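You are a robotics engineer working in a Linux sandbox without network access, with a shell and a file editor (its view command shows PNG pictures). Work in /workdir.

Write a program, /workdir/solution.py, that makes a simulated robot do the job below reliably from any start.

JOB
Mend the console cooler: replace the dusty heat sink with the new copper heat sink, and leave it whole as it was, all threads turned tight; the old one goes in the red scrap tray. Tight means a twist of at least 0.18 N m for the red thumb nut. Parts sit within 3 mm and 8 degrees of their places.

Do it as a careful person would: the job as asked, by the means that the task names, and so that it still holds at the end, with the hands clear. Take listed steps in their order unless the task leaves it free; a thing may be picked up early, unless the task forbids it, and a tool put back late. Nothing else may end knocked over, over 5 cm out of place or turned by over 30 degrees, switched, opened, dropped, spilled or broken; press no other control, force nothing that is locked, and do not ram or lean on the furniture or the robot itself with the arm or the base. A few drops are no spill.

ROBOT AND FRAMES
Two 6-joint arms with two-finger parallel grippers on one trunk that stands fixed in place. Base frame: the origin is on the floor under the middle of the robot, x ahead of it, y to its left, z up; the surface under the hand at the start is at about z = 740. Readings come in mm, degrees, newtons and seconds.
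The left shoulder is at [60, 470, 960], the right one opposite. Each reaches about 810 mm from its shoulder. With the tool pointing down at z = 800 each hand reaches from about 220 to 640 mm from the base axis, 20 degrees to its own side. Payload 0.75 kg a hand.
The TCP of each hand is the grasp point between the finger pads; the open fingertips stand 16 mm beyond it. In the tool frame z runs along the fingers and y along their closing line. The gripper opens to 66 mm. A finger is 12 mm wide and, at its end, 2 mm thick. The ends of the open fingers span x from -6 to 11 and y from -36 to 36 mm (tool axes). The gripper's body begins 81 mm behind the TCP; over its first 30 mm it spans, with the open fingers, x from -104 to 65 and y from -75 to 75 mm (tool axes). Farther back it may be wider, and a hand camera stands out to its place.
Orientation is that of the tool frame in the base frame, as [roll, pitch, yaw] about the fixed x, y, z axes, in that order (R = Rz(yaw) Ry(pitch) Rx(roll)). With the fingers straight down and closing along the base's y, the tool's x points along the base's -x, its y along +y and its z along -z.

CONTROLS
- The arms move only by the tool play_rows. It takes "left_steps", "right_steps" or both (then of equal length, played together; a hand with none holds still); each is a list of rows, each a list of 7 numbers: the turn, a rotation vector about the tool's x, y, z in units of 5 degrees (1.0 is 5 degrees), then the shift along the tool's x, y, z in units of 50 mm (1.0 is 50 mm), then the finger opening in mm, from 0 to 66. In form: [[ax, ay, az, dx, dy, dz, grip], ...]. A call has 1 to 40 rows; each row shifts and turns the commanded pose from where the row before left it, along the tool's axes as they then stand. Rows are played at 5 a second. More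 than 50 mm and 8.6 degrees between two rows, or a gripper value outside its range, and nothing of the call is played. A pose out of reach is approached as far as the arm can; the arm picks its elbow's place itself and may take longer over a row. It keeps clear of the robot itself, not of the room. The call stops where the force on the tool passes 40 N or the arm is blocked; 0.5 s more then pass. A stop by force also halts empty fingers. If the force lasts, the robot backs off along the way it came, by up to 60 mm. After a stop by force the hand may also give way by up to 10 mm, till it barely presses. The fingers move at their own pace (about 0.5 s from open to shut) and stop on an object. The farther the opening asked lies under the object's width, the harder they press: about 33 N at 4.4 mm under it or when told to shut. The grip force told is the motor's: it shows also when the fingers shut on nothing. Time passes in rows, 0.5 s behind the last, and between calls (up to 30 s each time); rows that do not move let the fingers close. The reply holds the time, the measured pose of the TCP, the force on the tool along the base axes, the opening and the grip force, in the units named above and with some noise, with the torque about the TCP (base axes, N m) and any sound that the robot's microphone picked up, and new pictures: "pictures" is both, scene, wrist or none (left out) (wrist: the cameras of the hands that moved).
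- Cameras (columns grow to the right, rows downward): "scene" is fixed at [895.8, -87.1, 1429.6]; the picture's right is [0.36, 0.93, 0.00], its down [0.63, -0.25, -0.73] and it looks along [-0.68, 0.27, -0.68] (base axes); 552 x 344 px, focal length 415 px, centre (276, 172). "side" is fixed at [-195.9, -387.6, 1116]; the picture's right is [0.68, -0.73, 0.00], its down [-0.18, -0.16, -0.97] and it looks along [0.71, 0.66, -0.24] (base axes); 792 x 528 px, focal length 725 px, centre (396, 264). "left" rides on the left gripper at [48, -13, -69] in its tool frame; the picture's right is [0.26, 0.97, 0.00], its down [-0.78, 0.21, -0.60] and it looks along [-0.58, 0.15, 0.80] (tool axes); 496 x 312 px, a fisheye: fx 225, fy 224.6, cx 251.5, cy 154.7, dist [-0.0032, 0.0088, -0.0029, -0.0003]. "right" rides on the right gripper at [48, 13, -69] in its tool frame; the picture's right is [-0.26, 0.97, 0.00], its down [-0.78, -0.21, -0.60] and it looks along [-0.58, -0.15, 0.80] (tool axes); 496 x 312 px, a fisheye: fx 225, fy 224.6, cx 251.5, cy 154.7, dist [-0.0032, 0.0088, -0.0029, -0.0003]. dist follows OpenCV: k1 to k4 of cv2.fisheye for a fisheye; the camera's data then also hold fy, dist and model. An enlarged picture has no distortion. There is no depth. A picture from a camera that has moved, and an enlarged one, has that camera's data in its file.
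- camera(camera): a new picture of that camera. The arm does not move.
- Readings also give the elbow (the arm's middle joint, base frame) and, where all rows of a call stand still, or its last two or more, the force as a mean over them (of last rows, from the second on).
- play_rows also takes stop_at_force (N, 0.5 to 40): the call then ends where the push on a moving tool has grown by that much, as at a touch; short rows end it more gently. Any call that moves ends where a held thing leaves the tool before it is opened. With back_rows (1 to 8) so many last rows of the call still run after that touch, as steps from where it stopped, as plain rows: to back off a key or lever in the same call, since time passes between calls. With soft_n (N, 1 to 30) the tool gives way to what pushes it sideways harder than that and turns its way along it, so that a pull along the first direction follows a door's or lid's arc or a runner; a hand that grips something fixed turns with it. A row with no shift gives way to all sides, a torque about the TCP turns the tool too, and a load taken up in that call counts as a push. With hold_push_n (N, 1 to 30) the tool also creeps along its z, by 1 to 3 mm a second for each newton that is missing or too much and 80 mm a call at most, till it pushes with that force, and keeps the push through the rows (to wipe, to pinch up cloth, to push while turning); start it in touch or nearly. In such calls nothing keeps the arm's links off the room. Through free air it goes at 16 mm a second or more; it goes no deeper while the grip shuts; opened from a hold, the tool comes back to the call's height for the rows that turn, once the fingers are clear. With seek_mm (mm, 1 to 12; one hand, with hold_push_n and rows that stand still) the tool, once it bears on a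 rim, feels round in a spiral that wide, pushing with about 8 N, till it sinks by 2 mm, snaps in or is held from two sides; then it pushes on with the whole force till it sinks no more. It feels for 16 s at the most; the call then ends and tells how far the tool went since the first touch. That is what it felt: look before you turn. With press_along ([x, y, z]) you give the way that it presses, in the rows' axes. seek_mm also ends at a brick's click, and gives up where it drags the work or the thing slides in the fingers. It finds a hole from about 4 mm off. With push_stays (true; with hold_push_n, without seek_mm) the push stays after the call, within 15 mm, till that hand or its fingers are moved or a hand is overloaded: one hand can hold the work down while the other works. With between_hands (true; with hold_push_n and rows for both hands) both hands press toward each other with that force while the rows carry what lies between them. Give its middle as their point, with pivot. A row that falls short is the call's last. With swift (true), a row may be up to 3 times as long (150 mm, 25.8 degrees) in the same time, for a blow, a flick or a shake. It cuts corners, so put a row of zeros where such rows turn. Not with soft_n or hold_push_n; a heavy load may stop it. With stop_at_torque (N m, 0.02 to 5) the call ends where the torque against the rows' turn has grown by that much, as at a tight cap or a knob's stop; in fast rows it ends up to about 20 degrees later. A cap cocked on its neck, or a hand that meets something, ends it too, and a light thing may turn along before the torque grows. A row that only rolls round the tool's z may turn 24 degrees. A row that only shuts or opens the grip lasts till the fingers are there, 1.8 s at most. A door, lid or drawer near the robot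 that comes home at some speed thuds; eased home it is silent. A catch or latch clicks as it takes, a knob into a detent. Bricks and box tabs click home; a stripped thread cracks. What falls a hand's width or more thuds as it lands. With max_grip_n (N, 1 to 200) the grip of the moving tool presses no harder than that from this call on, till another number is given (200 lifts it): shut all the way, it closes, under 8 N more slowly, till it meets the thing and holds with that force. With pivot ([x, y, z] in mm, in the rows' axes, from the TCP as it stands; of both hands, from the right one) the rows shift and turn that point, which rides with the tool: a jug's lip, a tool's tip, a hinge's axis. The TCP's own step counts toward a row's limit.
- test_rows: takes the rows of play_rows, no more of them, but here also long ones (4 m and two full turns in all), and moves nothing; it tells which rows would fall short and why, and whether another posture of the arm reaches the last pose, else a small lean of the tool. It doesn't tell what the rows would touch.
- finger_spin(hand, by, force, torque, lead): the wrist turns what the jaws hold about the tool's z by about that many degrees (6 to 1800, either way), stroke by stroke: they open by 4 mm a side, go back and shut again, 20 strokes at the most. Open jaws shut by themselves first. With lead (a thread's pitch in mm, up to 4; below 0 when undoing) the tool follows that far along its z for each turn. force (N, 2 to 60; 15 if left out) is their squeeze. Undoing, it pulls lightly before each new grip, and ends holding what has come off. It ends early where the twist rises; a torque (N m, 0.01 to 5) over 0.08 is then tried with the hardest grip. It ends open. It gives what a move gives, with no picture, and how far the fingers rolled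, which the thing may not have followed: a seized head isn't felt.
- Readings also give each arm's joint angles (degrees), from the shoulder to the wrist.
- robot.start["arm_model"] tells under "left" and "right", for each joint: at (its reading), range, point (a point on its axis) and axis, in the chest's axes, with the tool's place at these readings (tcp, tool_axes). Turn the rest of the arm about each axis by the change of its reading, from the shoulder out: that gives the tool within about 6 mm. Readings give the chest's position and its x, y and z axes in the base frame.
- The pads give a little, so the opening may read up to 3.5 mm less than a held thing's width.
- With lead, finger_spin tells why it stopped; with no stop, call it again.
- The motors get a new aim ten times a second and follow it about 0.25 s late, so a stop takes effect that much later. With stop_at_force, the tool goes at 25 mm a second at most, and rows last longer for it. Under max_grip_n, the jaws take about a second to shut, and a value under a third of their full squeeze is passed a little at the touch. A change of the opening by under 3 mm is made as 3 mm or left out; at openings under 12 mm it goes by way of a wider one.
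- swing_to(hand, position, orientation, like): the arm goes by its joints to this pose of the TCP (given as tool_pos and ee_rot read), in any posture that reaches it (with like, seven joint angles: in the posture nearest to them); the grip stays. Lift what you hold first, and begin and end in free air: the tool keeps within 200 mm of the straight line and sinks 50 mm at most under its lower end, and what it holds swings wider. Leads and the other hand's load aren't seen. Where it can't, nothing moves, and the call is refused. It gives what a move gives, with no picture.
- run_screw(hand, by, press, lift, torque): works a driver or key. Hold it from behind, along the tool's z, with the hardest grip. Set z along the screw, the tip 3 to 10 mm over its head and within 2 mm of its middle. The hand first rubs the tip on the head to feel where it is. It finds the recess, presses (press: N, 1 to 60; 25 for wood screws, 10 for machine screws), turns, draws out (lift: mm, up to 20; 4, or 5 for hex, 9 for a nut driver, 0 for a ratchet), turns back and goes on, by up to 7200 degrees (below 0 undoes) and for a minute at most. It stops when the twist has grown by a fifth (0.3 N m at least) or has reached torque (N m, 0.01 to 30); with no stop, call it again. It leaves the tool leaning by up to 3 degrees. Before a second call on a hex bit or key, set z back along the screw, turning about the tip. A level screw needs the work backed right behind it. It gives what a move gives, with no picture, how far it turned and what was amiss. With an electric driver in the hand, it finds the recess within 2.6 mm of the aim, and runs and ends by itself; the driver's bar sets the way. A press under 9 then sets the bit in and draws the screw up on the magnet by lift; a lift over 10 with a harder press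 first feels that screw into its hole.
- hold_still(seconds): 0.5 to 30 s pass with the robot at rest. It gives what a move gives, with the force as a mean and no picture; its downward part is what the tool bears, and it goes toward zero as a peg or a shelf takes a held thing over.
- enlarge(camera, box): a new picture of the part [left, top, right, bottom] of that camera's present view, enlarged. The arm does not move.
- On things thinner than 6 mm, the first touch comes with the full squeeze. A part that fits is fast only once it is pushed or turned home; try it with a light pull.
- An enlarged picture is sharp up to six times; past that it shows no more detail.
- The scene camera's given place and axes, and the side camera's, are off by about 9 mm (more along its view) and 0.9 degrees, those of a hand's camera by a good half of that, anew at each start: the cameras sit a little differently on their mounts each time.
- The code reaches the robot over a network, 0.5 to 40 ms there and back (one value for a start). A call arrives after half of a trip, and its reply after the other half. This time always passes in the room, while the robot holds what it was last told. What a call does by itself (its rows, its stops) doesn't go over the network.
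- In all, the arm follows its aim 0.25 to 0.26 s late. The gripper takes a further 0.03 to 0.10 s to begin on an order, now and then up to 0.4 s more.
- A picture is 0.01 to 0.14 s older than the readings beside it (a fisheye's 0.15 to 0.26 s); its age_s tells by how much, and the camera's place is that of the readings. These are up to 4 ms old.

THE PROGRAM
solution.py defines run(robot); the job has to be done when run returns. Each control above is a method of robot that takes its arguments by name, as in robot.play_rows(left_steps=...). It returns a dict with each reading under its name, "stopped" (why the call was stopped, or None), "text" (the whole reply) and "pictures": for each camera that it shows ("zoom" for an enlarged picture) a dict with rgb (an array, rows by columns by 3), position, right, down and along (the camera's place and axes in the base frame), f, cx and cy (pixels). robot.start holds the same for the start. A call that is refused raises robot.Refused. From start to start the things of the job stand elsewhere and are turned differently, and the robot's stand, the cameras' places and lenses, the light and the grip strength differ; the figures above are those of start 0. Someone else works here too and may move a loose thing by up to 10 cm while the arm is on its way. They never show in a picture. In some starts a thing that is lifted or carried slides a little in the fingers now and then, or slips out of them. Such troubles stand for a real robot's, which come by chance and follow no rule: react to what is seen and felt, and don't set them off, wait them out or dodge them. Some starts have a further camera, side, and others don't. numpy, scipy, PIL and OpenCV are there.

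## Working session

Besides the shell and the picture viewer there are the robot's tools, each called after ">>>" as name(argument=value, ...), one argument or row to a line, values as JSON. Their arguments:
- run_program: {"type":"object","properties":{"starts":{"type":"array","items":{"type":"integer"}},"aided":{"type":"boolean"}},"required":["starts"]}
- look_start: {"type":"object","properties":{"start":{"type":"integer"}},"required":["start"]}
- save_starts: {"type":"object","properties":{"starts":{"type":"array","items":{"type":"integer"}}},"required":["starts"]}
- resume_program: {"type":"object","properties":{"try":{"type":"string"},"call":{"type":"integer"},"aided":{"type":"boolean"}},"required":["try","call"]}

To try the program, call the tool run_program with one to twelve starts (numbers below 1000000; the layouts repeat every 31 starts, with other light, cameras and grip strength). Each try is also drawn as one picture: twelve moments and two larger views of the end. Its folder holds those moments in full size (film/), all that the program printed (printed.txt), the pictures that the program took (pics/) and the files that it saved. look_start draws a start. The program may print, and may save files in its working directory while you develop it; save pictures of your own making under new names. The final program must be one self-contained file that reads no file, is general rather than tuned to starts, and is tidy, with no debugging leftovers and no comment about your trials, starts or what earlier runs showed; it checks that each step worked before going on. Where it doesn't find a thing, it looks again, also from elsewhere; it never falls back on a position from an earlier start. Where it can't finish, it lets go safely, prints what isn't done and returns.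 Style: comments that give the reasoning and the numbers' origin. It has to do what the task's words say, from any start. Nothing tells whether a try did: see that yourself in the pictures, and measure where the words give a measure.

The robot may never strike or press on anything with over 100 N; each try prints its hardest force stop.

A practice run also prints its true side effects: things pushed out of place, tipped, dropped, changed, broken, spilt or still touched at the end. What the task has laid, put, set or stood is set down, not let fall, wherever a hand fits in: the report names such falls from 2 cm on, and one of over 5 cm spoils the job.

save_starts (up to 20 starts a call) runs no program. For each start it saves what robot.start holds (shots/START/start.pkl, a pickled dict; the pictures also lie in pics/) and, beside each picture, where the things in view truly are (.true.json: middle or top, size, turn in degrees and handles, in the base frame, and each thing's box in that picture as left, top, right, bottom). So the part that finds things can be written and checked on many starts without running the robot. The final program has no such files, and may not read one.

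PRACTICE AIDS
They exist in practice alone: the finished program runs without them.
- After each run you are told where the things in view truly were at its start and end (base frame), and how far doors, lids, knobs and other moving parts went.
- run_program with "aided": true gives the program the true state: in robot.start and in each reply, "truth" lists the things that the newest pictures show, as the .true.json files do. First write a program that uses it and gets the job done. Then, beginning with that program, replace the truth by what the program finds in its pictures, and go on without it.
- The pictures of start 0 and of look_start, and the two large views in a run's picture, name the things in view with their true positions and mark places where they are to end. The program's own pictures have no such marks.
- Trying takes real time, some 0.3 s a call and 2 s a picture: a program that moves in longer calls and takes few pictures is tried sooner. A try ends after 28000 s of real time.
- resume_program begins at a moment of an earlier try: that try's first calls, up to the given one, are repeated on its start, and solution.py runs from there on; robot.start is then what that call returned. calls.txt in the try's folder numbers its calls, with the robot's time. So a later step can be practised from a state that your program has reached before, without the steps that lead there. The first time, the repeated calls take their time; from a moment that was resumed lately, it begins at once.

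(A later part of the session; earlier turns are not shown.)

```bash
cd /workdir/dev; cat p7_eyes.py
```

```text
# ---------------------------------------------------------------------------
# The workplace: where everything is, and how that is found out
# ---------------------------------------------------------------------------

HIGH = 1055.0               # the TCP's height for looking round: a held part passes the leaflet's top
FOUND = 0.5                 # share of a thing's edges that a fit has to find


def upright(point, yaw=0.0):
    """Tool pose with the fingers straight down."""
    return shift(*point) @ rot_z(yaw) @ rot_y(180)


def raised(T, by):
    return shift(z=by) @ T


def leaned(T, point, towards, angle):
    """T turned about the point, so that what is above the point leans towards a place."""
    axis = np.cross((0, 0, 1), np.asarray(towards) - point)
    return shift(*point) @ pose(turn=angle * axis / norm(axis)) @ shift(*-np.asarray(point)) @ T


class Workplace:
    def __init__(self, robot):
        self.robot = robot
        self.arms = [Arm(robot, 'left'), Arm(robot, 'right')]
        self.arm = None         # the one at work; the other waits at its own side
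        self.things = make_things()
        (self.board, self.console, self.tray, self.dusty, self.copper,
         self.collar, self.fan, self.bar, *self.nuts) = self.things
        for part in (self.dusty, self.collar, self.fan, self.bar, *self.nuts):
            part.seated = True
        self.held = None        # the thing in the fingers
        self.in_hand = None     # and its pose in the tool's frame
        # The robot keeps the hand off its stand; as test_rows tells, by up to 15 mm more than the shapes.
        self.stand, self.wide_stand = stand_shape(0), stand_shape(15)
        self.balked = []        # poses that the robot would not go to all the same
        self.leaflet = None     # its pose; its ends are found only to about 35 mm
        self.page, self.wide_page = leaflet_shape(0), leaflet_shape(35)
        # Bare ground, in cells of 2 mm in the board's frame: from the board's near edge (the
        # table ends there) to behind the leaflet's foot, and 140 mm beyond either end.
        self.xs, self.ys = np.arange(-450.0, 451, 2), np.arange(-120.0, 401, 2)
        self.bare, self.seen = np.zeros((2, len(self.ys), len(self.xs)), bool)

    # --- getting about ---

    def go(self, *poses, **options):
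        """Moves the working arm through free air."""
        if self.arm.move(*poses, **options):
            return
        if self.arm.reply['stopped']:
            raise Trouble(f'the {self.arm.side} arm was {self.arm.reply["stopped"]}')
        self.balked.append(poses[-1])
        raise Trouble(f'the {self.arm.side} arm fell short')

    def go_home(self, arm):
        self.arm = arm
        home = upright((300, np.sign(SHOULDER[arm.side][1]) * 380, HIGH))
        self.travel(arm.rolled(home, 0), HIGH)

    def use(self, arm):
        """Makes this the working arm, and calibrates it as soon as the console is known."""
        if arm is not self.arm:
            self.go_home(self.arm)
            self.arm = arm
        if not arm.calibrated and self.console.T is not None:
            self.calibrate()

    def passes(self, A, B):
        """Whether, between the poses, the hand and what it holds keep clear of the leaflet and the
        stand. At full speed the arm strays from its line by about 15 mm."""
        arm = self.arm
        movers = [(arm.hand(OPEN), np.eye(4))] + ([(self.held.shape, self.in_hand)] if self.held else [])
        fixed = [(self.wide_stand, np.eye(4)), (self.wide_page, self.leaflet)]
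        return all(room_between(shape, forward(arm.side, q) @ offset, other, place) > 15
                   for q in arm.line(arm.within_reach(A), arm.within_reach(B))
                   for shape, offset in movers for other, place in fixed if place is not None)

    def travel(self, T, level):
        """Up to the level, across, and down to the pose. Where the leaflet or the stand is in the way,
        the hand crosses that much higher."""
        self.arm.settle()
        ends = over = [raised(end, max(level - end[2, 3], 0)) for end in (self.arm.tool, T)]
        while level < HIGH and not self.passes(*over):
            level += 30
            over = [raised(end, max(level - end[2, 3], 0)) for end in ends]
        self.go(ends[0], *([] if over is ends else over), ends[1], T)

    def view_pose(self, arm, point, height, yaw=None, roll=0.0, lean=0):
        """A pose, leaning no more than it must, that shows the point clear of the fingers.

        The view is free between the tool's own direction and 29 degrees from it. The point is
        put at 14 degrees; the camera sits 48 mm beside the TCP and 69 mm behind it.
        """
        for angle in range(lean, 46, 3):
            far = (height - point[2]) / np.cos(np.radians(angle))
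            T = leaned(upright(point + (0, 0, far), yaw or 0.0), point, SHOULDER[arm.side], angle)
            for T in [arm.rolled(T, roll)] if yaw is None else [T, T @ rot_z(180)]:
                T = T @ shift(0.25 * (far + 69) - 48)
                if arm.reaches(T, 5):
                    return T
        return None

    # --- seeing things ---

    def place(self, thing, T):
        """Notes a thing's pose. What sits in the console goes with it."""
        if thing is self.console:
            for part in self.things:
                if part.seated:
                    part.T = T @ (part.seat if part.T is None else inv(thing.T) @ part.T)
        thing.T = T

    def in_front(self):
        """The fingers and what they hold, as fit_shape takes what may hide a thing."""
        hand = inv(self.arm.mount)
        return ([(fingers_shape(self.arm.opening), hand, 1.5)]
                + ([(self.held.shape, hand @ self.in_hand, 1.5)] if self.held else []))

    def screens(self, view, thing):
        """All that may hide the thing: hand, stand, and whatever reaches higher than its foot."""
        foot = -np.inf if thing.T is None else thing.T[2, 3] + 2
        return self.in_front() + [(self.stand, inv(view.pose), 0.0)] + [
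            (other.shape, inv(view.pose) @ other.T, 0.0) for other in self.things[1:]
            if other not in (thing, self.held) and other.T is not None
            and other.T[2, 3] + other.size[2] > foot]

    def close_up(self, points, margin):
        """A picture enlarged on the points, with margin mm round them."""
        lens = self.arm.lens
        points = apply(inv(self.arm.camera), points)
        pixels, size = lens.project(points), np.array(lens.rgb.shape[1::-1])
        scale = lens.f / np.linalg.norm(points, axis=1).mean()
        # A field of less than 125 mm would show ridges and bevels that the shapes lack.
        side = min(max(np.ptp(pixels, axis=0).max() + 2 * margin * scale, 125 * scale), size[1])
        corner = np.clip((pixels.min(0) + pixels.max(0) - side) / 2, 0, size - side)
        return self.arm.picture([int(c) for c in (*corner, *(corner + side))])

    def fit(self, view, thing, guesses, sigma):
        """The best fit of the thing from any of the guesses, in the base frame."""
        others = self.screens(view, thing)

        def attempt(guesses, sigma):
            fit = max((fit_shape(view, thing.shape, T, T @ shift(z=thing.size[2]), sigma, others)
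                       for T in inv(view.pose) @ np.array(guesses)), key=lambda fit: fit.share)
            return Fit(view.pose @ fit.T, fit.share, fit.count)

        best = attempt(guesses, sigma)
        for _ in range(3 if max(sigma[:3]) > 4 else 0):     # a wide search is narrowed down
            last, best = best, attempt([best.T @ move for move in (np.eye(4), *thing.alike)],
                                       np.minimum(sigma, 2.5))
            if best.share < last.share + 0.03:
                break
        return best

    def see_console(self, view):
        """Takes the console's pose from the picture: it is loose, and slides easily.

        True fits find 70 to 90 % of its edges, those that lock on beside it up to 65 %. So a
        poor fit may confirm its place, but not change it.
        """
        fits = []
        for spread in (3.0, 10.0):
            fits.append(self.fit(view, self.console, [self.console.T],
                                 (spread, spread, 1.5, 0.4, 0.4, spread / 2)))
            if fits[-1].share > 0.75:
                break
        fit = max(fits, key=lambda fit: fit.share)
        if fit.share < (FOUND if norm(six(inv(self.console.T) @ fit.T)) < 2.5 else 0.67):
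            raise Lost(self.console)
        self.place(self.console, fit.T)

    def see(self, thing, spread):
        """Takes a close look at a thing that should lie within spread mm of where it is noted."""
        view = self.close_up(apply(thing.T, thing.corners()), 2 * spread + 5)
        height, tilt = (spread / 2, spread) if thing.askew else (1, 2)
        fit = self.fit(view, thing, [thing.T], thing.sigma(spread, height, tilt))
        # In the hand's shadow a nut shows only 40 % of its rims; a place that it has left gives 30 %.
        if fit.share < (0.35 if thing in self.nuts else thing.least):
            raise Lost(thing)
        # A fit's tilt is uncertain by a degree or two; so little means that it lies flat.
        flat = shift(*fit.T[:3, 3]) @ rot_z(yaw_of(fit.T))
        top = shift(z=thing.size[2])
        self.place(thing, fit.T if tilt_of(fit.T) > 4 else shift(*(fit.T @ top - flat @ top)[:3, 3]) @ flat)

    def see_held(self, view):
        """Notes where the part sits in the fingers, and tells whether it shows. It can slide and
        swing about their closing line; the collar can also swivel between them by 11 degrees."""
        thing, hand = self.held, inv(self.arm.mount)
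        fins = [shift(k * FIN_PITCH) for k in (-1, 1) if thing in (self.dusty, self.copper)]
        for spread, turns in ((2.0, (0,)), (6.0, (0, -9, 9))):
            pitch = spread * (0.3 if thing in self.nuts else 2)     # a nut's tilt hardly shows
            fit = max((fit_shape(view, thing.shape, hand @ self.in_hand @ move, hand @ shift(3, 0, 12),
                                 (spread, 0.5, spread, 0.5, pitch, spread / 2), self.in_front()[:1])
                       for move in (*map(rot_z, turns), *fins)), key=lambda fit: fit.share)
            if fit.share > thing.least:
                self.in_hand = inv(hand) @ fit.T
                return True
        return False

    def look_at_console(self):
        view = self.close_up(apply(self.console.T, self.console.corners()), 0)
        self.see_console(view)
        return view

    # --- finding things ---

    def level_at(self, point):
        """The height of the ground there."""
        if self.board.T is None:
            return BOARD
        on_board = np.abs(apply(inv(self.board.T), point)[:2]) < self.board.size[:2] / 2
        return BOARD if on_board.all() else TABLE

    def in_console(self, place):
        return (np.abs(apply(inv(self.console.T), place[:3, 3])[:2]) < (108, 88)).all()

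    def candidates(self, view, thing, middle, radius, error, screens=()):
        """(score, pose) of what looks like the thing, best first. A part that has fallen may also
        lie on the console's circuit board, or on what is built up there.

        What is known to be something else is blotted out, error mm wider: things of the same
        colour or shape, and the leaflet with its drawings. Till that is found, only the board counts.
        """
        if thing is self.board:     # the console stands about on its middle
            middle, radius = self.console.T[:3, 3], 120
        cell = 3.0 if thing.size[0] > 200 else 2.0 if radius > 250 else 1.5
        span = np.arange(-radius - thing.size[0] / 2, radius + thing.size[0] / 2, cell)
        known = [(self.wide_page, self.leaflet)] + [
            (other.shape, other.T) for other in self.things if other not in (thing, self.held)
            and (other.colour == thing.colour or (other.size == thing.size).all())]
        screens = [*screens, *((shape, inv(view.pose) @ T, error) for shape, T in known if T is not None)]

        def at(level):
            return TopView(view, shift(*middle[:2], level + thing.size[2]), span, span,
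                           screens).matches(thing, radius)

        found = at(TABLE if thing is self.board else BOARD)
        if self.board.T is not None and self.leaflet is None:
            found = [match for match in found if self.level_at(match[1][:3, 3]) == BOARD]
        if thing.askew:
            found = [match for match in found if not self.in_console(match[1])]
            for height in {19.0, thing.seat[2, 3]}:
                found += [match for match in at(BOARD + height) if self.in_console(match[1])]
        return sorted(found, key=lambda match: -match[0])[:6]

    def spot(self, view, thing, middle, least=0.03):
        """Whether the thing shows in the working hand's wide picture. If so, it is noted."""
        for score, guess in self.candidates(view, thing, middle, 240, 4, self.in_front()):
            if score < least:
                break
            if abs(guess[2, 3] - BOARD) < 1:
                guess[2, 3] = self.level_at(guess[:3, 3])
            close = view if thing is self.board else self.close_up(apply(guess, thing.corners()), 25)
            guesses, sigma = [guess], (6, 6, 3, 1, 1, 4)
            if thing is self.console:       # under glare its outline may match any way round
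                guesses = [guess @ rot_z(90 * k) for k in range(4)]
                sigma = (8, 8, 2, 0.5, 0.5, 4) if self.arm.calibrated else (10, 10, 10, 3, 3, 4)
            elif thing in (self.dusty, self.copper):
                guesses, sigma = [guess @ rot_z(30 * k) for k in range(6)], (6, 6, 3, 6, 6, 10)
            elif thing.askew:
                guesses, sigma = [guess, raised(guess, 8)], thing.sigma(6, 5, 8)
            fit = self.fit(close, thing, guesses, sigma)
            # From above, over half of a thing's edges show, and all of a nut's; a fit that hides them
            # is wrong. Only the board may lie mostly behind the stand, and the tray behind a held part.
            shown = (0.15 if thing is self.board else 0.22 if thing is self.tray and self.held
                     else 0.7 if thing in self.nuts else 0.35)
            if (fit.share > thing.least and fit.count > shown * len(thing.shape.points)
                    and tilt_of(fit.T) < 30):
                if thing.T is not None:     # of its like-looking poses, the one nearest the last
                    turned = yaw_of(inv(fit.T) @ thing.T)
                    fit.T = fit.T @ rot_z(turned - wrap(turned, thing.period))
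                self.place(thing, fit.T)
                return True
        return False

    def places_to_look(self, thing):
        """Where it was, then where the fixed cameras see its like, then all over."""
        if thing.T is not None:
            yield thing.T[:3, 3]
        self.go_home(self.arm)
        for name in ('scene', 'side'):
            if name in self.robot.start['pictures']:
                view = View(self.robot.camera(camera=name)['pictures'][name])
                view.pose = view.told
                yield from (T[:3, 3] for _, T in self.candidates(view, thing, (400, 0), 500, 20)[:2])
        yield from ((x, y, BOARD) for x in (330, 500) for y in (0, -250, 250, -450, 450))

    def look_down_on(self, point, height=HIGH):
        """Brings a hand's camera over the point, and tells whether one could go there."""
        point = np.array((*point[:2], BOARD))
        if not self.held and (not self.arm.calibrated or self.view_pose(self.arm, point, height) is None):
            self.use(min(self.arms, key=lambda arm: norm(SHOULDER[arm.side] - point)))
        T = self.view_pose(self.arm, point, height)
        if T is not None:
            self.travel(T, height)
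        return T is not None

    def find(self, thing):
        for point in self.places_to_look(thing):
            if self.look_down_on(point) and self.spot(self.arm.picture(), thing, point):
                return
        raise Trouble(f'the {thing.name} is nowhere to be seen')

    # --- calibration ---

    def calibrate(self):
        """Finds where the camera sits on the hand, and the errors of the joints' zeros.

        The fingers give the first. The second follows from views of the console from all
        round, for it lies level and still. The second arm is fitted to the first one's console.
        """
        arm, console = self.arm, self.console
        known = any(other.calibrated for other in self.arms)
        start, mount, sights = shift(*console.T[:2, 3], BOARD) @ rot_z(yaw_of(console.T)), None, []

        def misfits(x):
            C, lens = start @ pose(x[12:15], (0, 0, x[15])), mount @ pose(x[6:9], x[9:12])
            # A degree counts as 3 mm, which it is at the distance of the views.
            gaps = [six(inv(forward(arm.side, q + x[:6])) @ C @ inv(lens @ T)) * (1, 1, 1, 3, 3, 3)
                    for q, T in sights]
            trust = (0.7, 0.7, 0.7, 0.5) if known else (50, 50, 0.7, 20)
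            return np.concatenate([*gaps, x / np.r_[[5] * 6, [1] * 3, [0.5] * 3, trust]])

        for x, height, roll, lean in ((0, 230, 0, 0), (-30, 215, 100, 0), (40, 175, -60, 9),
                                      (0, 190, -150, 0), (0, 165, 20, 0)):
            T = self.view_pose(arm, apply(console.T, (x, 0, 30)), BOARD + height, None, roll, lean)
            if T is None:
                continue
            self.travel(T, BOARD + 165)
            if mount is None:
                mount = arm.mount = self.see_fingers()
            view = self.close_up(apply(console.T, console.corners()), 10)
            # Errors of the joints turn the whole view about the hand.
            seen, hand = inv(view.pose) @ console.T, inv(arm.mount)
            for spread in (12 if len(sights) < 2 else 5, 2.5):
                self.place(console, view.pose @ seen)
                fit = fit_shape(view, console.shape, seen, hand, [spread] * 3 + [spread / 4] * 3,
                                self.screens(view, console))
                seen = fit.T
            if fit.share > FOUND:
                sights.append((arm.read_q, seen))
            x = least_squares(misfits, np.zeros(16)).x
            arm.zeros, arm.reach, arm.mount = x[:6], reach_of(x[2]), mount @ pose(x[6:9], x[9:12])
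            self.place(console, start @ pose(x[12:15], (0, 0, x[15])))
        if len(sights) < 3 or np.abs(misfits(x)).max() > 4:
            raise Lost(console)
        arm.calibrated = True

    def see_fingers(self):
        """The camera's pose on the hand. Its turn is told well, its place only to some mm."""
        arm = self.arm
        view, fingers = arm.picture((130, 50, 370, 290)), fingers_shape(min(arm.opening, OPEN))
        fit = Fit(inv(arm.mount))
        for spread in (7, 4, 2):    # at a wrong distance one finger alone fits, so several are tried
            fit = max((fit_shape(view, fingers, shift(z=z) @ fit.T, np.eye(4), [spread] * 3 + [0.5] * 3)
                       for z in (-spread, 0, spread)), key=lambda fit: fit.share)
        return inv(fit.T) if fit.share > FOUND else arm.mount

    # --- the first look round ---

    def survey(self):
        for arm in self.arms:
            self.go_home(arm)
        self.find(self.console)
        self.use(self.arm)
        self.travel(self.view_pose(self.arm, self.console.T[:3, 3], HIGH, yaw_of(self.console.T) + 90),
                    HIGH)
        if not self.spot(self.arm.picture(), self.board, self.console.T[:3, 3]):
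            self.find(self.board)
        if self.board.T[0, 1] < 0:          # its y is to point away from the robot
            self.board.T = self.board.T @ rot_z(180)
        self.board.T = shift(*self.board.T[:2, 3], TABLE) @ rot_z(yaw_of(self.board.T))
        for x, y in ((-300, -10), (-60, 180), (280, 220), (220, 0)):
            point = apply(self.board.T, (x, y, 12))
            T = self.view_pose(self.arm, point, HIGH, yaw_of(self.board.T) + 90)
            if T is not None:
                self.travel(T, HIGH)
                view = self.arm.picture()
                bare, seen = self.ground_in(view)
                self.bare, self.seen = self.bare | bare, self.seen | seen
                for thing in (self.tray, self.copper):
                    if thing.T is None:
                        self.spot(view, thing, point, least=0.12)
        self.bare = ndimage.binary_closing(np.pad(self.bare, 2, 'edge'))[2:-2, 2:-2]    # grain
        self.find_leaflet()
        for thing in (self.tray, self.copper):
            if thing.T is None:
                self.find(thing)

    def ground_in(self, view):
        """The cells that show bare board or mat (no edges, and their colour), and all that show."""
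        top = TopView(view, self.board.T @ shift(z=6), self.xs, self.ys, self.in_front())
        x, y = np.meshgrid(self.xs, self.ys)
        plain = ndimage.binary_erosion(top.seen & (np.abs(top.edges) < 0.35), border_value=1)
        on_board, bare = (np.abs(x) < 310) & (np.abs(y) < 120), np.zeros_like(plain)
        for zone, colour in ((on_board, self.board.colour), (~on_board, (-0.2, 0.2, 4.5))):
            alike = plain & zone & (top.likeness(colour) > 0.25)
            if alike.any():
                usual = np.median(top.colour[alike], axis=0)
                bare |= plain & zone & (top.likeness(usual, (0.08, 0.08, 0.6)) > 0.25)
        return bare, top.seen

    def strike_off(self, thing, place):
        """Notes that the ground under that pose is not bare after all."""
        x, y = np.meshgrid(self.xs, self.ys)
        cells = apply(inv(place) @ self.board.T, np.stack([x, y, 0 * x], -1))[..., :2]
        self.bare &= (np.abs(cells) > thing.size[:2] / 2 + (10, 20)).any(-1)

    def find_leaflet(self):
        """Its foot is the line behind the board with bare mat before it and none behind it."""
        covered = np.where(self.bare, -1, self.seen * 1) * (self.ys > 130)[:, None]
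        across, back = np.mgrid[-220:221:20, -22.5:60:15].reshape(2, -1)
        x, y, yaw = np.mgrid[-200:201:10, 130:300:4, -24:25:2].reshape(3, -1, 1)
        spots = x + 1j * y + (across + 1j * back) * np.exp(1j * np.radians(yaw))
        cells = [(spots.imag - self.ys[0]) / 2, (spots.real - self.xs[0]) / 2]
        best = (ndimage.map_coordinates(covered, cells, order=0) @ np.sign(back)).argmax()
        self.leaflet = self.board.T @ pose((x[best, 0], y[best, 0], 0), (0, 0, yaw[best, 0]))
```

```bash
cd /workdir/dev; cat p2_shape.py p3_models.py
```

```text
# ---------------------------------------------------------------------------
# Shapes: the edges that a camera can see, and the solids that hide them
# ---------------------------------------------------------------------------

class Shape:
    """A rigid thing: sample points on its edges, and its convex solids."""

    def __init__(self, spacing):
        self.spacing = spacing
        self.points = np.zeros((0, 3))
        self.tangents = np.zeros((0, 3))
        self.solids = []        # (outward normals, offsets) of convex bodies
        self.corners = np.zeros((0, 3))
        self.posts = []         # upright cylinders: their outline depends on the view

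    def _add(self, points, tangents):
        self.points = np.vstack([self.points, points])
        self.tangents = np.vstack([self.tangents, tangents])

    def line(self, a, b):
        a, b = np.array(a, float), np.array(b, float)
        count = max(1, round(norm(b - a) / self.spacing))
        along = (np.arange(count)[:, None] + 0.5) / count
        self._add(a + along * (b - a), np.tile((b - a) / norm(b - a), (count, 1)))

    def outline(self, corners, z):
        for a, b in zip(corners, np.roll(corners, -1, axis=0)):
            self.line((*a, z), (*b, z))

    def circle(self, x, y, z, radius):
        count = max(10, round(2 * np.pi * radius / self.spacing))
        a = (np.arange(count) + 0.5) * 2 * np.pi / count
        self._add(np.c_[x + radius * np.cos(a), y + radius * np.sin(a), np.full(count, z)],
                  np.c_[-np.sin(a), np.cos(a), np.zeros(count)])

    def prism(self, corners, low, high):
        """All edges of an upright prism."""
        self.outline(corners, low)
        self.outline(corners, high)
        for corner in corners:
            self.line((*corner, low), (*corner, high))

    def solid(self, corners):
        planes = np.unique(np.round(ConvexHull(corners).equations, 5), axis=0)
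        self.solids.append((planes[:, :3], planes[:, 3]))
        self.corners = np.vstack([self.corners, corners])

    def block(self, corners, low, high):
        self.solid([(*c, z) for c in corners for z in (low, high)])

    def box(self, corners, low, high):
        self.prism(corners, low, high)
        self.block(corners, low, high)

    def walls(self, outer, inner, high):
        for k in range(len(outer)):
            self.block([outer[k - 1], outer[k], inner[k], inner[k - 1]], 0, high)

    def post(self, x, y, radius, low, high):
        self.block(ngon(x, y, radius), low, high)
        self.posts.append((x, y, radius, low, high))

    def edges_from(self, eye):
        """Edge points and tangents, with the posts' outlines as seen from eye."""
        sides = Shape(self.spacing)
        for x, y, radius, low, high in self.posts:
            dx, dy = eye[0] - x, eye[1] - y
            if np.hypot(dx, dy) > 2 * radius:
                for sign in (1, -1):
                    a = np.arctan2(dy, dx) + sign * np.arccos(radius / np.hypot(dx, dy))
                    foot = (x + radius * np.cos(a), y + radius * np.sin(a))
                    sides.line((*foot, low), (*foot, high))
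        return np.vstack([self.points, sides.points]), np.vstack([self.tangents, sides.tangents])

    def hides(self, eye, points, grow):
        """Which of the points (own frame) lie behind the solids, these grown by grow."""
        hidden = np.zeros(len(points), bool)
        for normals, offsets in self.solids:
            at_point = points @ normals.T + offsets - grow
            at_eye = normals @ eye + offsets - grow
            with np.errstate(divide='ignore', invalid='ignore'):
                crossing = at_point / (at_point - at_eye)
            enter = np.where(at_point > 0, np.where(at_eye < 0, crossing, 2), 0).max(1)
            leave = np.where((at_point <= 0) & (at_eye > 0), crossing, 1).min(1)
            hidden |= enter < leave
        return hidden

    def probes(self):
        """Points all over the finished shape, with which it is tested against another."""
        return np.vstack([self.edges_from((1000, 0, 0))[0][::2], self.corners])

    def distance(self, points):
        """About how far the nearest of the points (own frame) lies outside the solids."""
        return min((points @ normals.T + offsets).max(1).min() for normals, offsets in self.solids)


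def room_between(shape, T, other, place):
    """About how far apart the two shapes are, each at its pose."""
    return min(shape.distance(apply(inv(T) @ place, other.probes)),
               other.distance(apply(inv(place) @ T, shape.corners)))


def rect(x, y, size_x, size_y):
    return np.array([(x + i * size_x / 2, y + j * size_y / 2)
                     for i, j in ((-1, -1), (1, -1), (1, 1), (-1, 1))])


def square(size):
    return rect(0, 0, size, size)


def ngon(x, y, radius, count=12):
    a = np.arange(count) * 2 * np.pi / count
    return np.c_[x + radius * np.cos(a), y + radius * np.sin(a)]


# ---------------------------------------------------------------------------
# The things of the job
#
# Sizes were measured in the hand cameras' pictures. Each thing's origin lies under its
# middle, at the level of its foot. The console's lies under the cooler, with x along the
# line of the two studs and y towards the four ports.
# ---------------------------------------------------------------------------

TABLE = 740.0               # height of the table's top; the job board lies on it
BOARD = TABLE + 12.0
STUD_X, STUD_TOP = 48.0, 98.0
THREAD = 5.9                # how far a nut rises till it is free; it then rests on the stud's tip
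FIN_PITCH = 4.79


def console_shape():
    s = Shape(3.0)
    s.outline(rect(0, -5, 200, 150), 15)            # circuit board
    s.block(rect(0, -5, 216, 166), 0, 14.8)
    s.outline(rect(0, -5, 216, 166.2), 21.4)        # the shell's rim
    s.outline(rect(0, -5, 207.6, 157.8), 21.4)
    s.walls(rect(0, -5, 216, 166), rect(0, -5, 208, 158), 21.2)
    for x in (-30, -10, 10, 30):                    # memory chips
        s.outline(rect(x, -57, 14.3, 10.3), 15.8)
    for x in (-74.85, -47.9, 47.9, 74.85):          # ports
        s.outline(rect(x, 61, 17.6, 16.2), 24.5)
        s.block(rect(x, 61, 17.6, 16.2), 15, 24.5)
    for x, ys in ((-85.9, (25, -30, -45)), (85.9, (30, 15, -45))):      # capacitors
        for y in ys:
            s.circle(x, y, 24.5, 3.65)
            s.block(ngon(x, y, 3.65), 15, 24.5)
    s.outline(square(61.1), 24.1)                   # the socket's frame and the processor in it
    s.walls(square(61.1), square(56), 24)
    s.outline(square(39.4), 16.7)
    s.outline(square(29.6), 18.1)
    for x in (-STUD_X, STUD_X):
        s.post(x, 0, 2.95, 20, STUD_TOP - 1.5)
        s.circle(x, 0, STUD_TOP, 2.0)
    return s


def sink_shape():
    s = Shape(1.5)
    s.block(square(54), 0, 32)
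    s.outline(square(54), 0)
    for corner in square(54):
        s.line((*corner, 0), (*corner, 32))
    for k in range(12):
        s.outline(rect((k - 5.5) * FIN_PITCH, 0, 1.36, 54), 32)
    return s


def collar_shape():
    s = Shape(1.5)
    s.box(square(54), 0, 12)
    s.circle(0, 0, 12, 22.2)
    for side in (1, -1):
        s.box(rect(side * 42.25, 0, 30.5, 19.7), 2.1, 12)
        s.circle(side * STUD_X, 0, 12, 3.7)
        s.post(side * 20.1, side * 20.1, 1.95, 12, 17.5)        # pins that hold the fan
    return s


def fan_shape():
    s = Shape(1.5)
    s.prism(square(50), 0, 15)
    s.block(square(50), 0, 14.2)
    for x, y in square(40.2):
        s.circle(x, y, 15, 2.5)
    s.circle(0, 0, 15, 23.8)
    s.circle(0, 0, 14.5, 8.55)                      # the sticker on the hub
    return s


def bar_shape():
    """Its rounded long edges show 15.5 or 16 mm apart, as the light falls. So the ends and the
    holes get more points: they, not the width, are to tell the distance."""
    s = Shape(4.0)
    s.box(rect(0, 0, 117, 15.7), 0, 9)
    s.spacing = 0.5
    for side in (1, -1):
        s.line((side * 58.5, -7, 9), (side * 58.5, 7, 9))
        s.circle(side * STUD_X, 0, 9, 3.8)
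    return s


def nut_shape():
    """Its ridges stand only 0.3 mm off the mean circle, so it is taken as round."""
    s = Shape(0.7)
    for z, radius in ((15, 12.8), (4.5, 13.6), (15, 3.55)):
        s.circle(0, 0, z, radius)
    s.block(ngon(0, 0, 12.7, 24), 5, 15)
    return s


def tray_shape():
    s = Shape(3.0)
    for k in range(4):                              # the corners are round, so they are left out
        for half, z in ((49.7, 26.5), (49.0, 0)):
            s.line(*apply(rot_z(90 * k), [(half, -40, z), (half, 40, z)]))
    s.block(square(97), 0, 4)
    s.walls(square(97), square(94), 26.3)
    return s


def board_shape():
    s = Shape(8.0)
    s.outline(rect(0, 0, 620, 240), 12)
    s.block(rect(0, 0, 620, 240), 0, 11.8)
    return s


def fingers_shape(opening):
    """The two fingers in the tool's frame, with the outline that the hand's camera sees."""
    s = Shape(1.0)
    for side in (1, -1):
        def at(x, outward, z):
            return x, side * (opening / 2 + outward), z

        s.line(at(-2.1, 0, 16), at(-19.8, 4.9, -34))
        s.line(at(-2.1, 0, 16), at(7.8, 0, 16))
        s.line(at(7.8, 2.0, 16), at(13.8, 15.0, -14))
        s.solid([at(-2.1, 0, 16), at(7.8, 0, 16), at(7.8, 2.0, 16), at(-2.1, 2.0, 16),
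                 at(-19.8, 4.9, -34), at(17.8, 4.9, -34), at(17.8, 23.7, -34), at(-10, 23.7, -34)])
    return s


@functools.lru_cache
def hand_shape(opening, lens):
    """All of the hand that could touch something: fingers, body (as given) and camera."""
    s = fingers_shape(opening)
    s.block(rect(-19.5, 0, 169, 150), -200, -81)
    s.block(rect(lens[0], lens[1], 44, 44), -81, lens[2] + 6)
    return s


def stand_shape(margin):
    """The robot's own stand: a slab that may overhang the table, and the arms' feet on it."""
    s = Shape(10.0)
    s.box(rect(0, 0, 384 + 2 * margin, 1200 + 2 * margin), 770 - margin, 833 + margin)
    for y in (-470, 470):
        s.box(ngon(60, y, 100 + margin), 833, 930 + margin)
    return s


def leaflet_shape(margin):
    """The leaflet on its prop, leaning back from the middle of its foot, with a margin at its ends."""
    s, ends = Shape(10.0), (-210 - margin, 210 + margin)
    s.solid([(x, y, z) for x in ends for y, z in ((0, 0), (195, 0), (175, 265))])
    for x in ends:
        s.line((x, 0, 0), (x, 175, 265))
    s.line(*((x, 175, 265) for x in ends))
    return s


class Thing:
    """Something on the table, and what is known of its place.

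    size:   of its bounding box; the fingers close along its y.
    colour: of its top, as log(red / green), log(blue / green) and log(brightness).
    period: the turn about z after which it looks the same.
    tips:   the fingertips' height over its foot: low, since a part may slide some mm in the pads.
            Though the hand be 3 mm low, they clear the part beneath, and the camera the studs.
    seat:   its place in the console.
    marks:  the points of it that have to meet their mates: holes, or corners.
    entry:  how far over the seat these first meet.
    alike:  moves after which most of its edges still match, so that a fit may lock on there.
    """

    def __init__(self, name, shape, size, colour, period, tips=0.0, seat=None, marks=(), entry=0.0,
                 alike=()):
        self.name, self.shape, self.size, self.colour = name, shape, np.array(size, float), colour
        self.period, self.tips, self.seat, self.entry, self.alike = period, tips, seat, entry, alike
        self.least = 0.43 if period == 1 else 0.5   # share of its edges that a fit has to find
        self.marks = np.array([(*mark, 0.0) for mark in marks])
        self.T = None           # its pose, once it is found
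        self.seated = False     # it sits in the console and moves with it
        self.spot = None        # the place kept free to lay it down
        self.askew = False      # it may lie at any height, and not flat

    def sigma(self, spread, height, tilt):
        """The uncertainty of its pose, for a fit. A narrow side hardly shows its tilt, and would
        take any that suits the shading; so it is allowed less of it."""
        tilts = tilt * np.minimum(self.size[1::-1] / 54, 1) ** 2
        return spread, spread, height, *tilts, np.degrees(2 * spread / norm(self.size[:2]))

    def corners(self):
        return np.array([(*c, z) for c in rect(0, 0, *self.size[:2]) for z in (0, self.size[2])])


def make_things():
    red, holes = (1.1, -0.15, 3.9), [(-STUD_X, 0), (STUD_X, 0)]
    fins = [shift(k * FIN_PITCH) for k in (-1, 1)] + [shift(0, y) for y in (-14, -7, 7, 14)]
    sinks = [Thing(name, sink_shape(), (54, 54, 32), colour, 180, 16, shift(z=19), square(54), 5, fins)
             for name, colour in (('dusty heat sink', (0.2, -0.18, 3.7)),
                                  ('copper heat sink', (0.48, -0.33, 4.2)))]
    nuts = [Thing(name, nut_shape(), (27, 27, 15), red, 1, 4, shift(x, 0, 87), [(0, 0)], 11)
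            for name, x in (('first thumb nut', -STUD_X), ('second thumb nut', STUD_X))]
    return [
        Thing('job board', board_shape(), (620, 240, 12), (0.09, -0.03, 4.9), 180),
        Thing('console', console_shape(), (216, 176, 18.2), (-0.45, 0.28, 4.2), 360,
              alike=[shift(0, -10) @ rot_z(180)]),
        Thing('scrap tray', tray_shape(), (100, 100, 26.5), red, 90),
        *sinks,
        Thing('air collar', collar_shape(), (115, 54, 12), (-0.38, 0.42, 4.4), 180,
              5, shift(z=51), holes, 45),
        Thing('fan', fan_shape(), (50, 50, 15), (0.04, -0.07, 3.2), 90,
              5, shift(z=63), [(20, 20), (-20, -20)], 8),
        Thing('clamp bar', bar_shape(), (117, 16, 9), (0.04, -0.04, 4.8), 180,
              3.5, shift(z=78), holes, 20, [shift(-7), shift(7)]),
        *nuts]
```

```bash
cd /workdir/dev; cat x_dbg.py; cat e9.py; cat mk.sh; cat ed.py; cat g22.py; cat x_inj.py
```

```text
# ---- development only: logging round the real classes ----
import pickle, time, traceback
np.set_printoptions(precision=2, suppress=True, linewidth=170)
LOG=[]; TRUTH={}; PICS=[]; FITS=[]; NOW=[0]
class Spy:
    def __init__(s,robot): s.r=robot; s.start=robot.start; s.Refused=robot.Refused; s.n=0; s.keep(robot.start)
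    def keep(s,out):
        NOW[0]=out.get('time',NOW[0])
        if out.get('truth'): TRUTH['now']=out['truth']
    def __getattr__(s,n):
        f=getattr(s.r,n)
        def g(**k):
            w0=time.time(); out=f(**k); s.keep(out); s.n+=1
            LOG.append(dict(wall=time.time()-w0,call=n,args=k,out={a:b for a,b in out.items() if a!='pictures'}))
            if out.get('pictures'): PICS.append((len(LOG),list(out['pictures'].values())[0]))
            extra=[l for l in out.get('text','').split('\n') if l and not l.startswith(('left_','right_','chest','time','left joints allow','right joints allow')) and n not in('enlarge','camera')]
            extra=[e for e in extra if 'joints allow' not in e and not e.startswith(('stops so far','stopped in'))]
            if extra or out.get('stopped'): say('   TEXT',out.get('stopped'),extra)
            return out
        return g
TXT=[]
def say(*a): TXT.append(' '.join(map(str,('%4d %5.0f'%(len(LOG),NOW[0]),)+a)))
_fs=fit_shape
def fit_shape(view,shape,guess,frame,sigma,others=()):
    f=_fs(view,shape,guess,frame,sigma,others); f.dbg=(view,shape,f.T.copy(),others); RECENT.append(f); del RECENT[:-30]; return f
RECENT=[]
def note_fit(name,f,W):
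    view,shape,T,others=f.dbg
    px=view.project(seen_edges(view,shape,T,others)[0]) if f.count else np.zeros((0,2))
    k=[i for i,(n,p) in enumerate(PICS) if p['rgb'] is view.raw][-1]
    FITS.append(dict(pic=k,name=name,share=f.share,px=px.astype(np.float32),T=T,pose=getattr(view,'pose',None),mount=W.arm.mount,opening=W.arm.opening)); return k
_vi=View.__init__
def _init(s,p): _vi(s,p); s.raw=p['rgb']
View.__init__=_init
_fit=Workplace.fit
def fit_(W,view,thing,guesses,sigma):
    f=_fit(W,view,thing,guesses,sigma); f.dbg=(view,thing.shape,inv(view.pose)@f.T,RECENT[-1].dbg[3]); k=note_fit(thing.name,f,W)
    say('  fit p%d'%k,thing.name,'%.2f'%f.share,f.count,'moved',six(inv(guesses[0])@f.T).round(1)); return f
Workplace.fit=fit_
_cand=Workplace.candidates
def cand_(W,view,thing,*a):
    c=_cand(W,view,thing,*a); say('  cand p%d'%(len(PICS)-1),thing.name,[('%.2f'%s,int(T[0,3]),int(T[1,3])) for s,T in c]); return c
Workplace.candidates=cand_
_cal=Workplace.calibrate
def cal_(W):
    try: _cal(W)
    finally: say('calibrated',W.arm.side,W.arm.zeros,W.arm.mount[:3,3],'console',W.console.T[:3,3],'%.1f'%yaw_of(W.console.T))
Workplace.calibrate=cal_
_sh=Workplace.see_held
def sh_(W,view):
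    before=W.in_hand
    RECENT.clear()
    try: return _sh(W,view)
    finally:
        f=max(RECENT,key=lambda f:f.share); k=note_fit('held',f,W)
        say('  held p%d'%k,W.held.name,'%.2f'%f.share,f.count,'moved',six(inv(before)@W.in_hand).round(1))
Workplace.see_held=sh_
_low=Job.lower
def low_(W,T,hs,*b):
    n=len(LOG); o=_low(W,T,hs,*b); a=W.arm; rows=[]
    for l,h in zip(LOG[n:],hs):
        r=l['out']; R=shift(*r[a.side+'_tool_pos']); R[:3,:3]=Rotation.from_euler('xyz',r[a.side+'_ee_rot'],degrees=True).as_matrix()
        d=forward(a.side,joints(a.side,R)+a.zeros)[:3,3]-T[:3,3]; rows.append('%g:%.1f(%.1f,%.1f)%.0f'%(h,d[2],d[0],d[1],r[a.side+'_force'][2]))
    say('  lower',None if o is None else '%.1f'%o,' '.join(rows)); return o
Job.lower=low_
_plan=Planner.plan
def plan_(W,t,g):
    o=_plan(W,t,g); say('  plan',t.name,o[0].side,'lean %.0f'%(180-tilt_of(o[1])),o[2][:3,3].round(),'%.0f'%yaw_of(o[2]),o[3]); return o
Planner.plan=plan_
_sn=Job.see_nut
def sn_(W,n,*a):
    r=_sn(W,n,*a); say('  rise %.1f -> %.1f'%(r,W.rise_of(n))); return r
Job.see_nut=sn_
def dump(W):
    open('log.txt','w').write('\n'.join(TXT)+'\n')
    for n,p in PICS: p['rgb']=cv2.imencode('.jpg',np.asarray(p['rgb']),[1,97,cv2.IMWRITE_JPEG_SAMPLING_FACTOR,cv2.IMWRITE_JPEG_SAMPLING_FACTOR_444])[1]
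    pickle.dump(dict(log=LOG,pics=PICS,fits=FITS,bare=W.bare,things={t.name:t.T for t in W.things}),open('log.pkl','wb'))
_pl=Arm.play
def pl_(a,aims,**k):
    r=_pl(a,aims,**k)
    if 'max_grip_n' in k: say('  grip %.1f'%a.opening,a.reply[a.side+'_gripper_force'],a.reply[a.side+'_force'],a.tool[:3,3].round(1))
    elif a.grip==0 and len(aims)>8 and abs(a.read_q[5])>160 or 'stop_at_torque' in k: say('  rolled to %.0f'%a.read_q[5],a.opening,a.reply[a.side+'_wrist_torque'],a.reply[a.side+'_force'],a.tool[:3,3].round(1))
    return r
Arm.play=pl_
_go=Job.go
def go_(W,*p,**k):
    try: _go(W,*p,**k)
    finally:
        if k.get('free') is False: say('  lift miss',(W.arm.tool-p[-1])[:3,3].round(1),W.arm.reply[W.arm.side+'_force'],W.arm.opening)
Job.go=go_

_rec=Job.recover
def rec_(W,t):
    say('RECOVER',t,'|',truth_line()); return _rec(W,t)
Job.recover=rec_
def truth_line():
    t=TRUTH.get('now') or []; t=t['things'] if isinstance(t,dict) else t
    return '; '.join('%s %d %d %d y%d t%d'%(x['name'].split()[-1] if 'sink' not in x['name'] else x['name'][:6],*x['centre'],x['yaw'],x['tilt']) for x in t if 'centre' in x and 'leaflet' not in x['name'] and 'board' not in x['name'])
TW=[]
_tw=Arm.twist.fget
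def tw_(a):
    r=_tw(a); TW.append('%.0f:%.2f'%(a.read_q[5],r)); return r
Arm.twist=property(tw_)
_tu=Job.twist_up
def tu_(W,n,*a):
    try: return _tu(W,n,*a)
    finally: say('  twist',n.name,*TW); TW.clear()
Job.twist_up=tu_
RESUME=None
#RESUME#
def state(W): return dict(things=[(t.T,t.seated,t.spot) for t in W.things],arms=[(a.zeros,a.mount,a.lag,a.aim,a.grip,a.calibrated) for a in W.arms],arm=W.arms.index(W.arm),bare=W.bare,leaflet=W.leaflet)
def restore(W,s):
    for t,v in zip(W.things,s['things']): t.T,t.seated,t.spot=v
    for a,v in zip(W.arms,s['arms']): a.zeros,a.mount,a.lag,a.aim,a.grip,a.calibrated=v; a.reach=reach_of(a.zeros[2])
    W.arm=W.arms[s['arm']]; W.bare=s['bare']; W.leaflet=s['leaflet']
def run(robot):
    import zlib,base64
    robot=Spy(robot); t0=time.process_time(); first=None; n0=0
    if RESUME:
        first,n0,s,pics=pickle.loads(zlib.decompress(base64.b64decode(RESUME)))
        robot.start=dict(robot.start,pictures={k:dict(p,rgb=np.zeros(p['rgb'],np.uint8)) for k,p in pics.items()})
    S={'pics':{k:dict(p,rgb=np.asarray(p['rgb']).shape) for k,p in robot.start['pictures'].items()}}
    W=Job(robot)
    if RESUME: restore(W,s)
    try:
        for name,*step in W.steps():
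            if first and name!=first: continue
            first=None
            if W.arm: S[name]=(n0+len(LOG),pickle.loads(pickle.dumps(state(W))))
            say('STEP',name); W.persist(*step)
        W.clear_away(); print('done')
    except Exception: print(name); print(traceback.format_exc()[-300:]); say(traceback.format_exc())
    finally: dump(W); pickle.dump(S,open('states.pkl','wb')); print('cpu',time.process_time()-t0)
#!/bin/bash
# mk.sh files... : concatenates the solution's pieces and the extra files
cd /workdir/dev; cat $(LC_ALL=C ls p[0-9]*_*.py) pz_run.py "$@" > ../solution.py; python3 -m py_compile ../solution.py && wc -l ../solution.py
def sub(f,*pairs):
    s=open(f).read()
    for a,b in zip(pairs[::2],pairs[1::2]):
        assert s.count(a)==1,(f,s.count(a),a)
        s=s.replace(a,b)
    open(f,'w').write(s)
def cut(f,a,b,new):
    s=open(f).read(); i=s.index(a); j=s.index(b,i) if b else len(s)
    open(f,'w').write(s[:i]+new+s[j:])
"offline: plans for all layouts, with the bare map drawn from the truth"
from v import *
from truth import *
import time
for f in ('p6_arm.py','p7_eyes.py','p8_plan.py'): exec(compile(open(f).read(),f,'exec'))
class R: pass
def world(s):
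    T=truth(s); r=R(); r.start=start(s); W=Planner(r)
    def P(n,z): t=T[n][0]; return pose((*t['centre'][:2],z),(0,0,t['yaw']))
    W.board.T=P('beige job board',740); W.place(W.console,P('clamp bar',752)); W.tray.T=P('red scrap tray',752); W.copper.T=P('copper heat sink',752)
    cu=T['copper heat sink'][0]
    if cu['tilt']>3: W.copper.T=shift(*cu['centre'])@rot_z(yaw_of(W.board.T))@rot_x(-cu['tilt'])@rot_z(cu['yaw']-yaw_of(W.board.T))@shift(z=-16)
    W.leaflet=(P('console cooler leaflet',740) if 'console cooler leaflet' in T else W.board.T@shift(0,290))@shift(0,-96)
    x,y=np.meshgrid(W.xs,W.ys); p=apply(W.board.T,np.stack([x,y,0*x],-1)); l=apply(inv(W.leaflet),p)
    edge=np.abs(np.maximum(np.abs(x)-310,np.abs(y)-120))<6
    W.bare=~edge&(p[...,0]>200)&~((l[...,1]>-5)&(np.abs(l[...,0])<225))&(x<420)
    for t,m in ((W.console,12),(W.tray,12),(W.copper,14)): W.bare&=~(np.abs(apply(inv(t.T),p)[...,:2])<t.size[:2]/2+m).all(-1)
    W.arm=min(W.arms,key=lambda a:norm(SHOULDER[a.side]-W.console.T[:3,3])); W.arm.calibrated=True
    for a in W.arms: a.mount[:3,3]=(46,a.mount[1,3],-60)
    return W
def show(W,t,goals):
    out=''
    for k in range(3):
        try: arm,g,P,fin=W.plan(t,goals() if goals else None)
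        except Trouble: return out+'FAIL'
        lean=180-tilt_of(g); b=apply(inv(W.board.T),P[:3,3]); 
        out+='%s%d'%(arm.side[0],round(lean))+('' if goals and fin else '(%d,%d)'%(b[0],b[1]))+('' if fin else '>')
        if min(*W.gaps(arm,t.T@g,t),*W.gaps(arm,P@g,t))<2: out+='!'
        t.T=P; t.seated=False; W.arm=arm; arm.calibrated=True
        if fin: return out
    return out+"LOOP"
if __name__=='__main__':
  for s in map(int,sys.argv[1:] or range(31)):
    W=world(s); t0=time.time(); o=[]
    for t in (W.collar,W.dusty,W.bar,W.fan,*W.nuts):
        try: t.spot=next(W.parking(W.arm,t,grasp_of(t,0,0),W.free_spots(t)))
        except StopIteration: o.append('nospot '+t.name)
    for t in (*W.nuts,W.bar,W.fan,W.collar): o.append(show(W,t,None))
    o.append('| tray '+show(W,W.dusty,W.tray_places)); W.dusty.spot=None
    o.append('| cu '+show(W,W.copper,lambda:W.seats(W.copper))+' |')
    for t in (W.collar,W.fan,W.bar,*W.nuts): o.append(show(W,t,lambda:W.seats(t)))
    print(s,' '.join(o),'%.0fs'%(time.time()-t0),flush=True)

# ---- development only: troubles put in on purpose ----
DROPPED=set(); _take=Job.take; _go2=Job.go
def take_(W,t,g):
    W.inj=(t.name,W.in_console(t.T)); W.z0=None
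    try: _take(W,t,g)
    finally: W.inj=None
Job.take=take_
def go2_(W,*p,**k):
    if getattr(W,'inj',None) and W.held and k.get('free') is False and k.get('step')==4 and W.inj not in DROPPED:
        DROPPED.add(W.inj); a=W.arm; _go2(W,raised(p[0],-2),**k); say('INJECT drop',W.inj)
        a.play([min(a.opening+4,66)]); a.play([0,0]); W.check_held()
    return _go2(W,*p,**k)
Job.go=go2_
MOVED=set()
def nudge(W,t,key,d,turn):
    if key not in MOVED:
        MOVED.add(key); say('INJECT move',t.name,key); W.place(t,shift(*d)@t.T@rot_z(turn))
_carry=Job.carry
def carry_(W,place,h):
    _carry(W,place,h)
Job.carry=carry_
_mo=Job.move_once
def mo_(W,t,g):
    if t is W.fan and g is None: nudge(W,W.console,'a',(-40,-30),15)
    if t is W.dusty: nudge(W,W.tray,'b',(-50,-40),20)
    return _mo(W,t,g)
Job.move_once=mo_
_seat=Job.seat
def seat_(W,t,place):
    if t is W.bar and 'c' not in MOVED:
        rel=inv(W.console.T)@place; nudge(W,W.console,'c',(-30,-35),-12); place=W.console.T@rel
    return _seat(W,t,place)
Job.seat=seat_
```

```bash
cd /workdir/runs; ls | tail -30; grep -n "STEP\|RECOVER" 052_start359/log.txt | cut -c1-220; awk '/STEP take off the air collar/,/STEP put the dusty/' 052_start359/log.txt | cut -c1-200 | head -60
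```

```text
050_start187
050_start189
050_start191
050_start193
050_start196
050_start203
051_start310
051_start312
051_start314
051_start316
051_start318
051_start319
051_start321
051_start327
051_start328
051_start335
051_start337
051_start340
052_start342
052_start344
052_start347
052_start354
052_start355
052_start358
052_start359
052_start361
052_start363
052_start366
052_start369
052_start371
1:   0     0 STEP look the workplace over
17:  67   103 STEP take off the first thumb nut
66: 158   246 STEP take off the second thumb nut
115: 246   381 STEP take off the clamp bar
128: 278   420 STEP take off the fan
141: 310   459 STEP take off the air collar
154: 332   486 RECOVER the left arm was stopped in row 3 (left hand): the force on the tool passed its limit at 55 N (the readings are from after the stop); the commanded pose is now the measured one | console 450 74 801
160: 350   508 STEP put the dusty heat sink in the tray
176: 387   552 STEP fit the copper heat sink
219: 512   704 STEP fit the air collar
235: 558   758 STEP fit the fan
250: 599   803 STEP fit the clamp bar
265: 639   846 STEP screw on the first thumb nut
315: 749   992 STEP screw on the second thumb nut
365: 866  1140 STEP tighten the thumb nuts
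396: 979  1256 STEP check the scrap tray
 310   459 STEP take off the air collar
 310   459   plan air collar left lean 0 [497. 434. 740.] -0 True
 315   466   fit p43 console 0.83 554 moved [-0.1 -0.  -0.   0.1 -0.   0.1]
 319   470   lower None 2:1.2(-0.2,-0.2)3 0:-3.2(-1.0,0.8)2
 323   473   grip 53.0 17.7 [8.0, -7.9, 0.8] [462.3  55.8 823.4]
 324   474   lift miss [-0.5  0.8 -1. ] [5.9, -5.9, -3.7] 53.0
 325   475   lift miss [-0.4  0.7 -2. ] [1.3, -0.9, -6.6] 53.0
 326   477   lift miss [-0.3  0.7 -1.9] [0.9, -0.5, -6.1] 53.0
 327   478   lift miss [-0.6  0.5 -6.1] [5.2, -5.2, -7.8] 53.0
 328   480   lift miss [-0.9  0.2 -8.4] [5.1, -6.0, -10.1] 53.0
 329   482   lift miss [-4.5  0.6 -9.5] [5.6, -5.8, -9.1] 53.0
 330   484   lift miss [ -4.3   3.8 -13.3] [3.9, -4.5, -14.1] 53.4
 332   486    TEXT stopped in row 3 (left hand): the force on the tool passed its limit at 55 N (the readings are from after the stop); the commanded pose is now the measured one []
 332   486 RECOVER the left arm was stopped in row 3 (left hand): the force on the tool passed its limit at 55 N (the readings are from after the stop); the commanded pose is now the measured one | co
 333   487   lift miss [-0.4 -2.3  3.4] [0.9, -0.8, -3.9] 52.4
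 334   488   plan air collar left lean 0 [497. 434. 740.] -0 True
 338   494   held p44 air collar 0.72 438 moved [  6.4  -0.2   4.6  -1.3 -14.7   8.4]
 344   501   lower None 37:38.0(0.8,-0.5)3 29:28.9(0.8,0.2)3 21:21.9(0.4,0.3)2 13:13.2(-0.8,0.4)3 5:5.0(-1.3,0.3)4
 348   505   lower -0.0 2:2.3(-0.4,0.2)3 -1:0.4(-0.2,-0.3)5 -4:-0.0(0.3,-0.2)12 -7:0.4(-0.7,-0.2)-1
 350   508 STEP put the dusty heat sink in the tray
```

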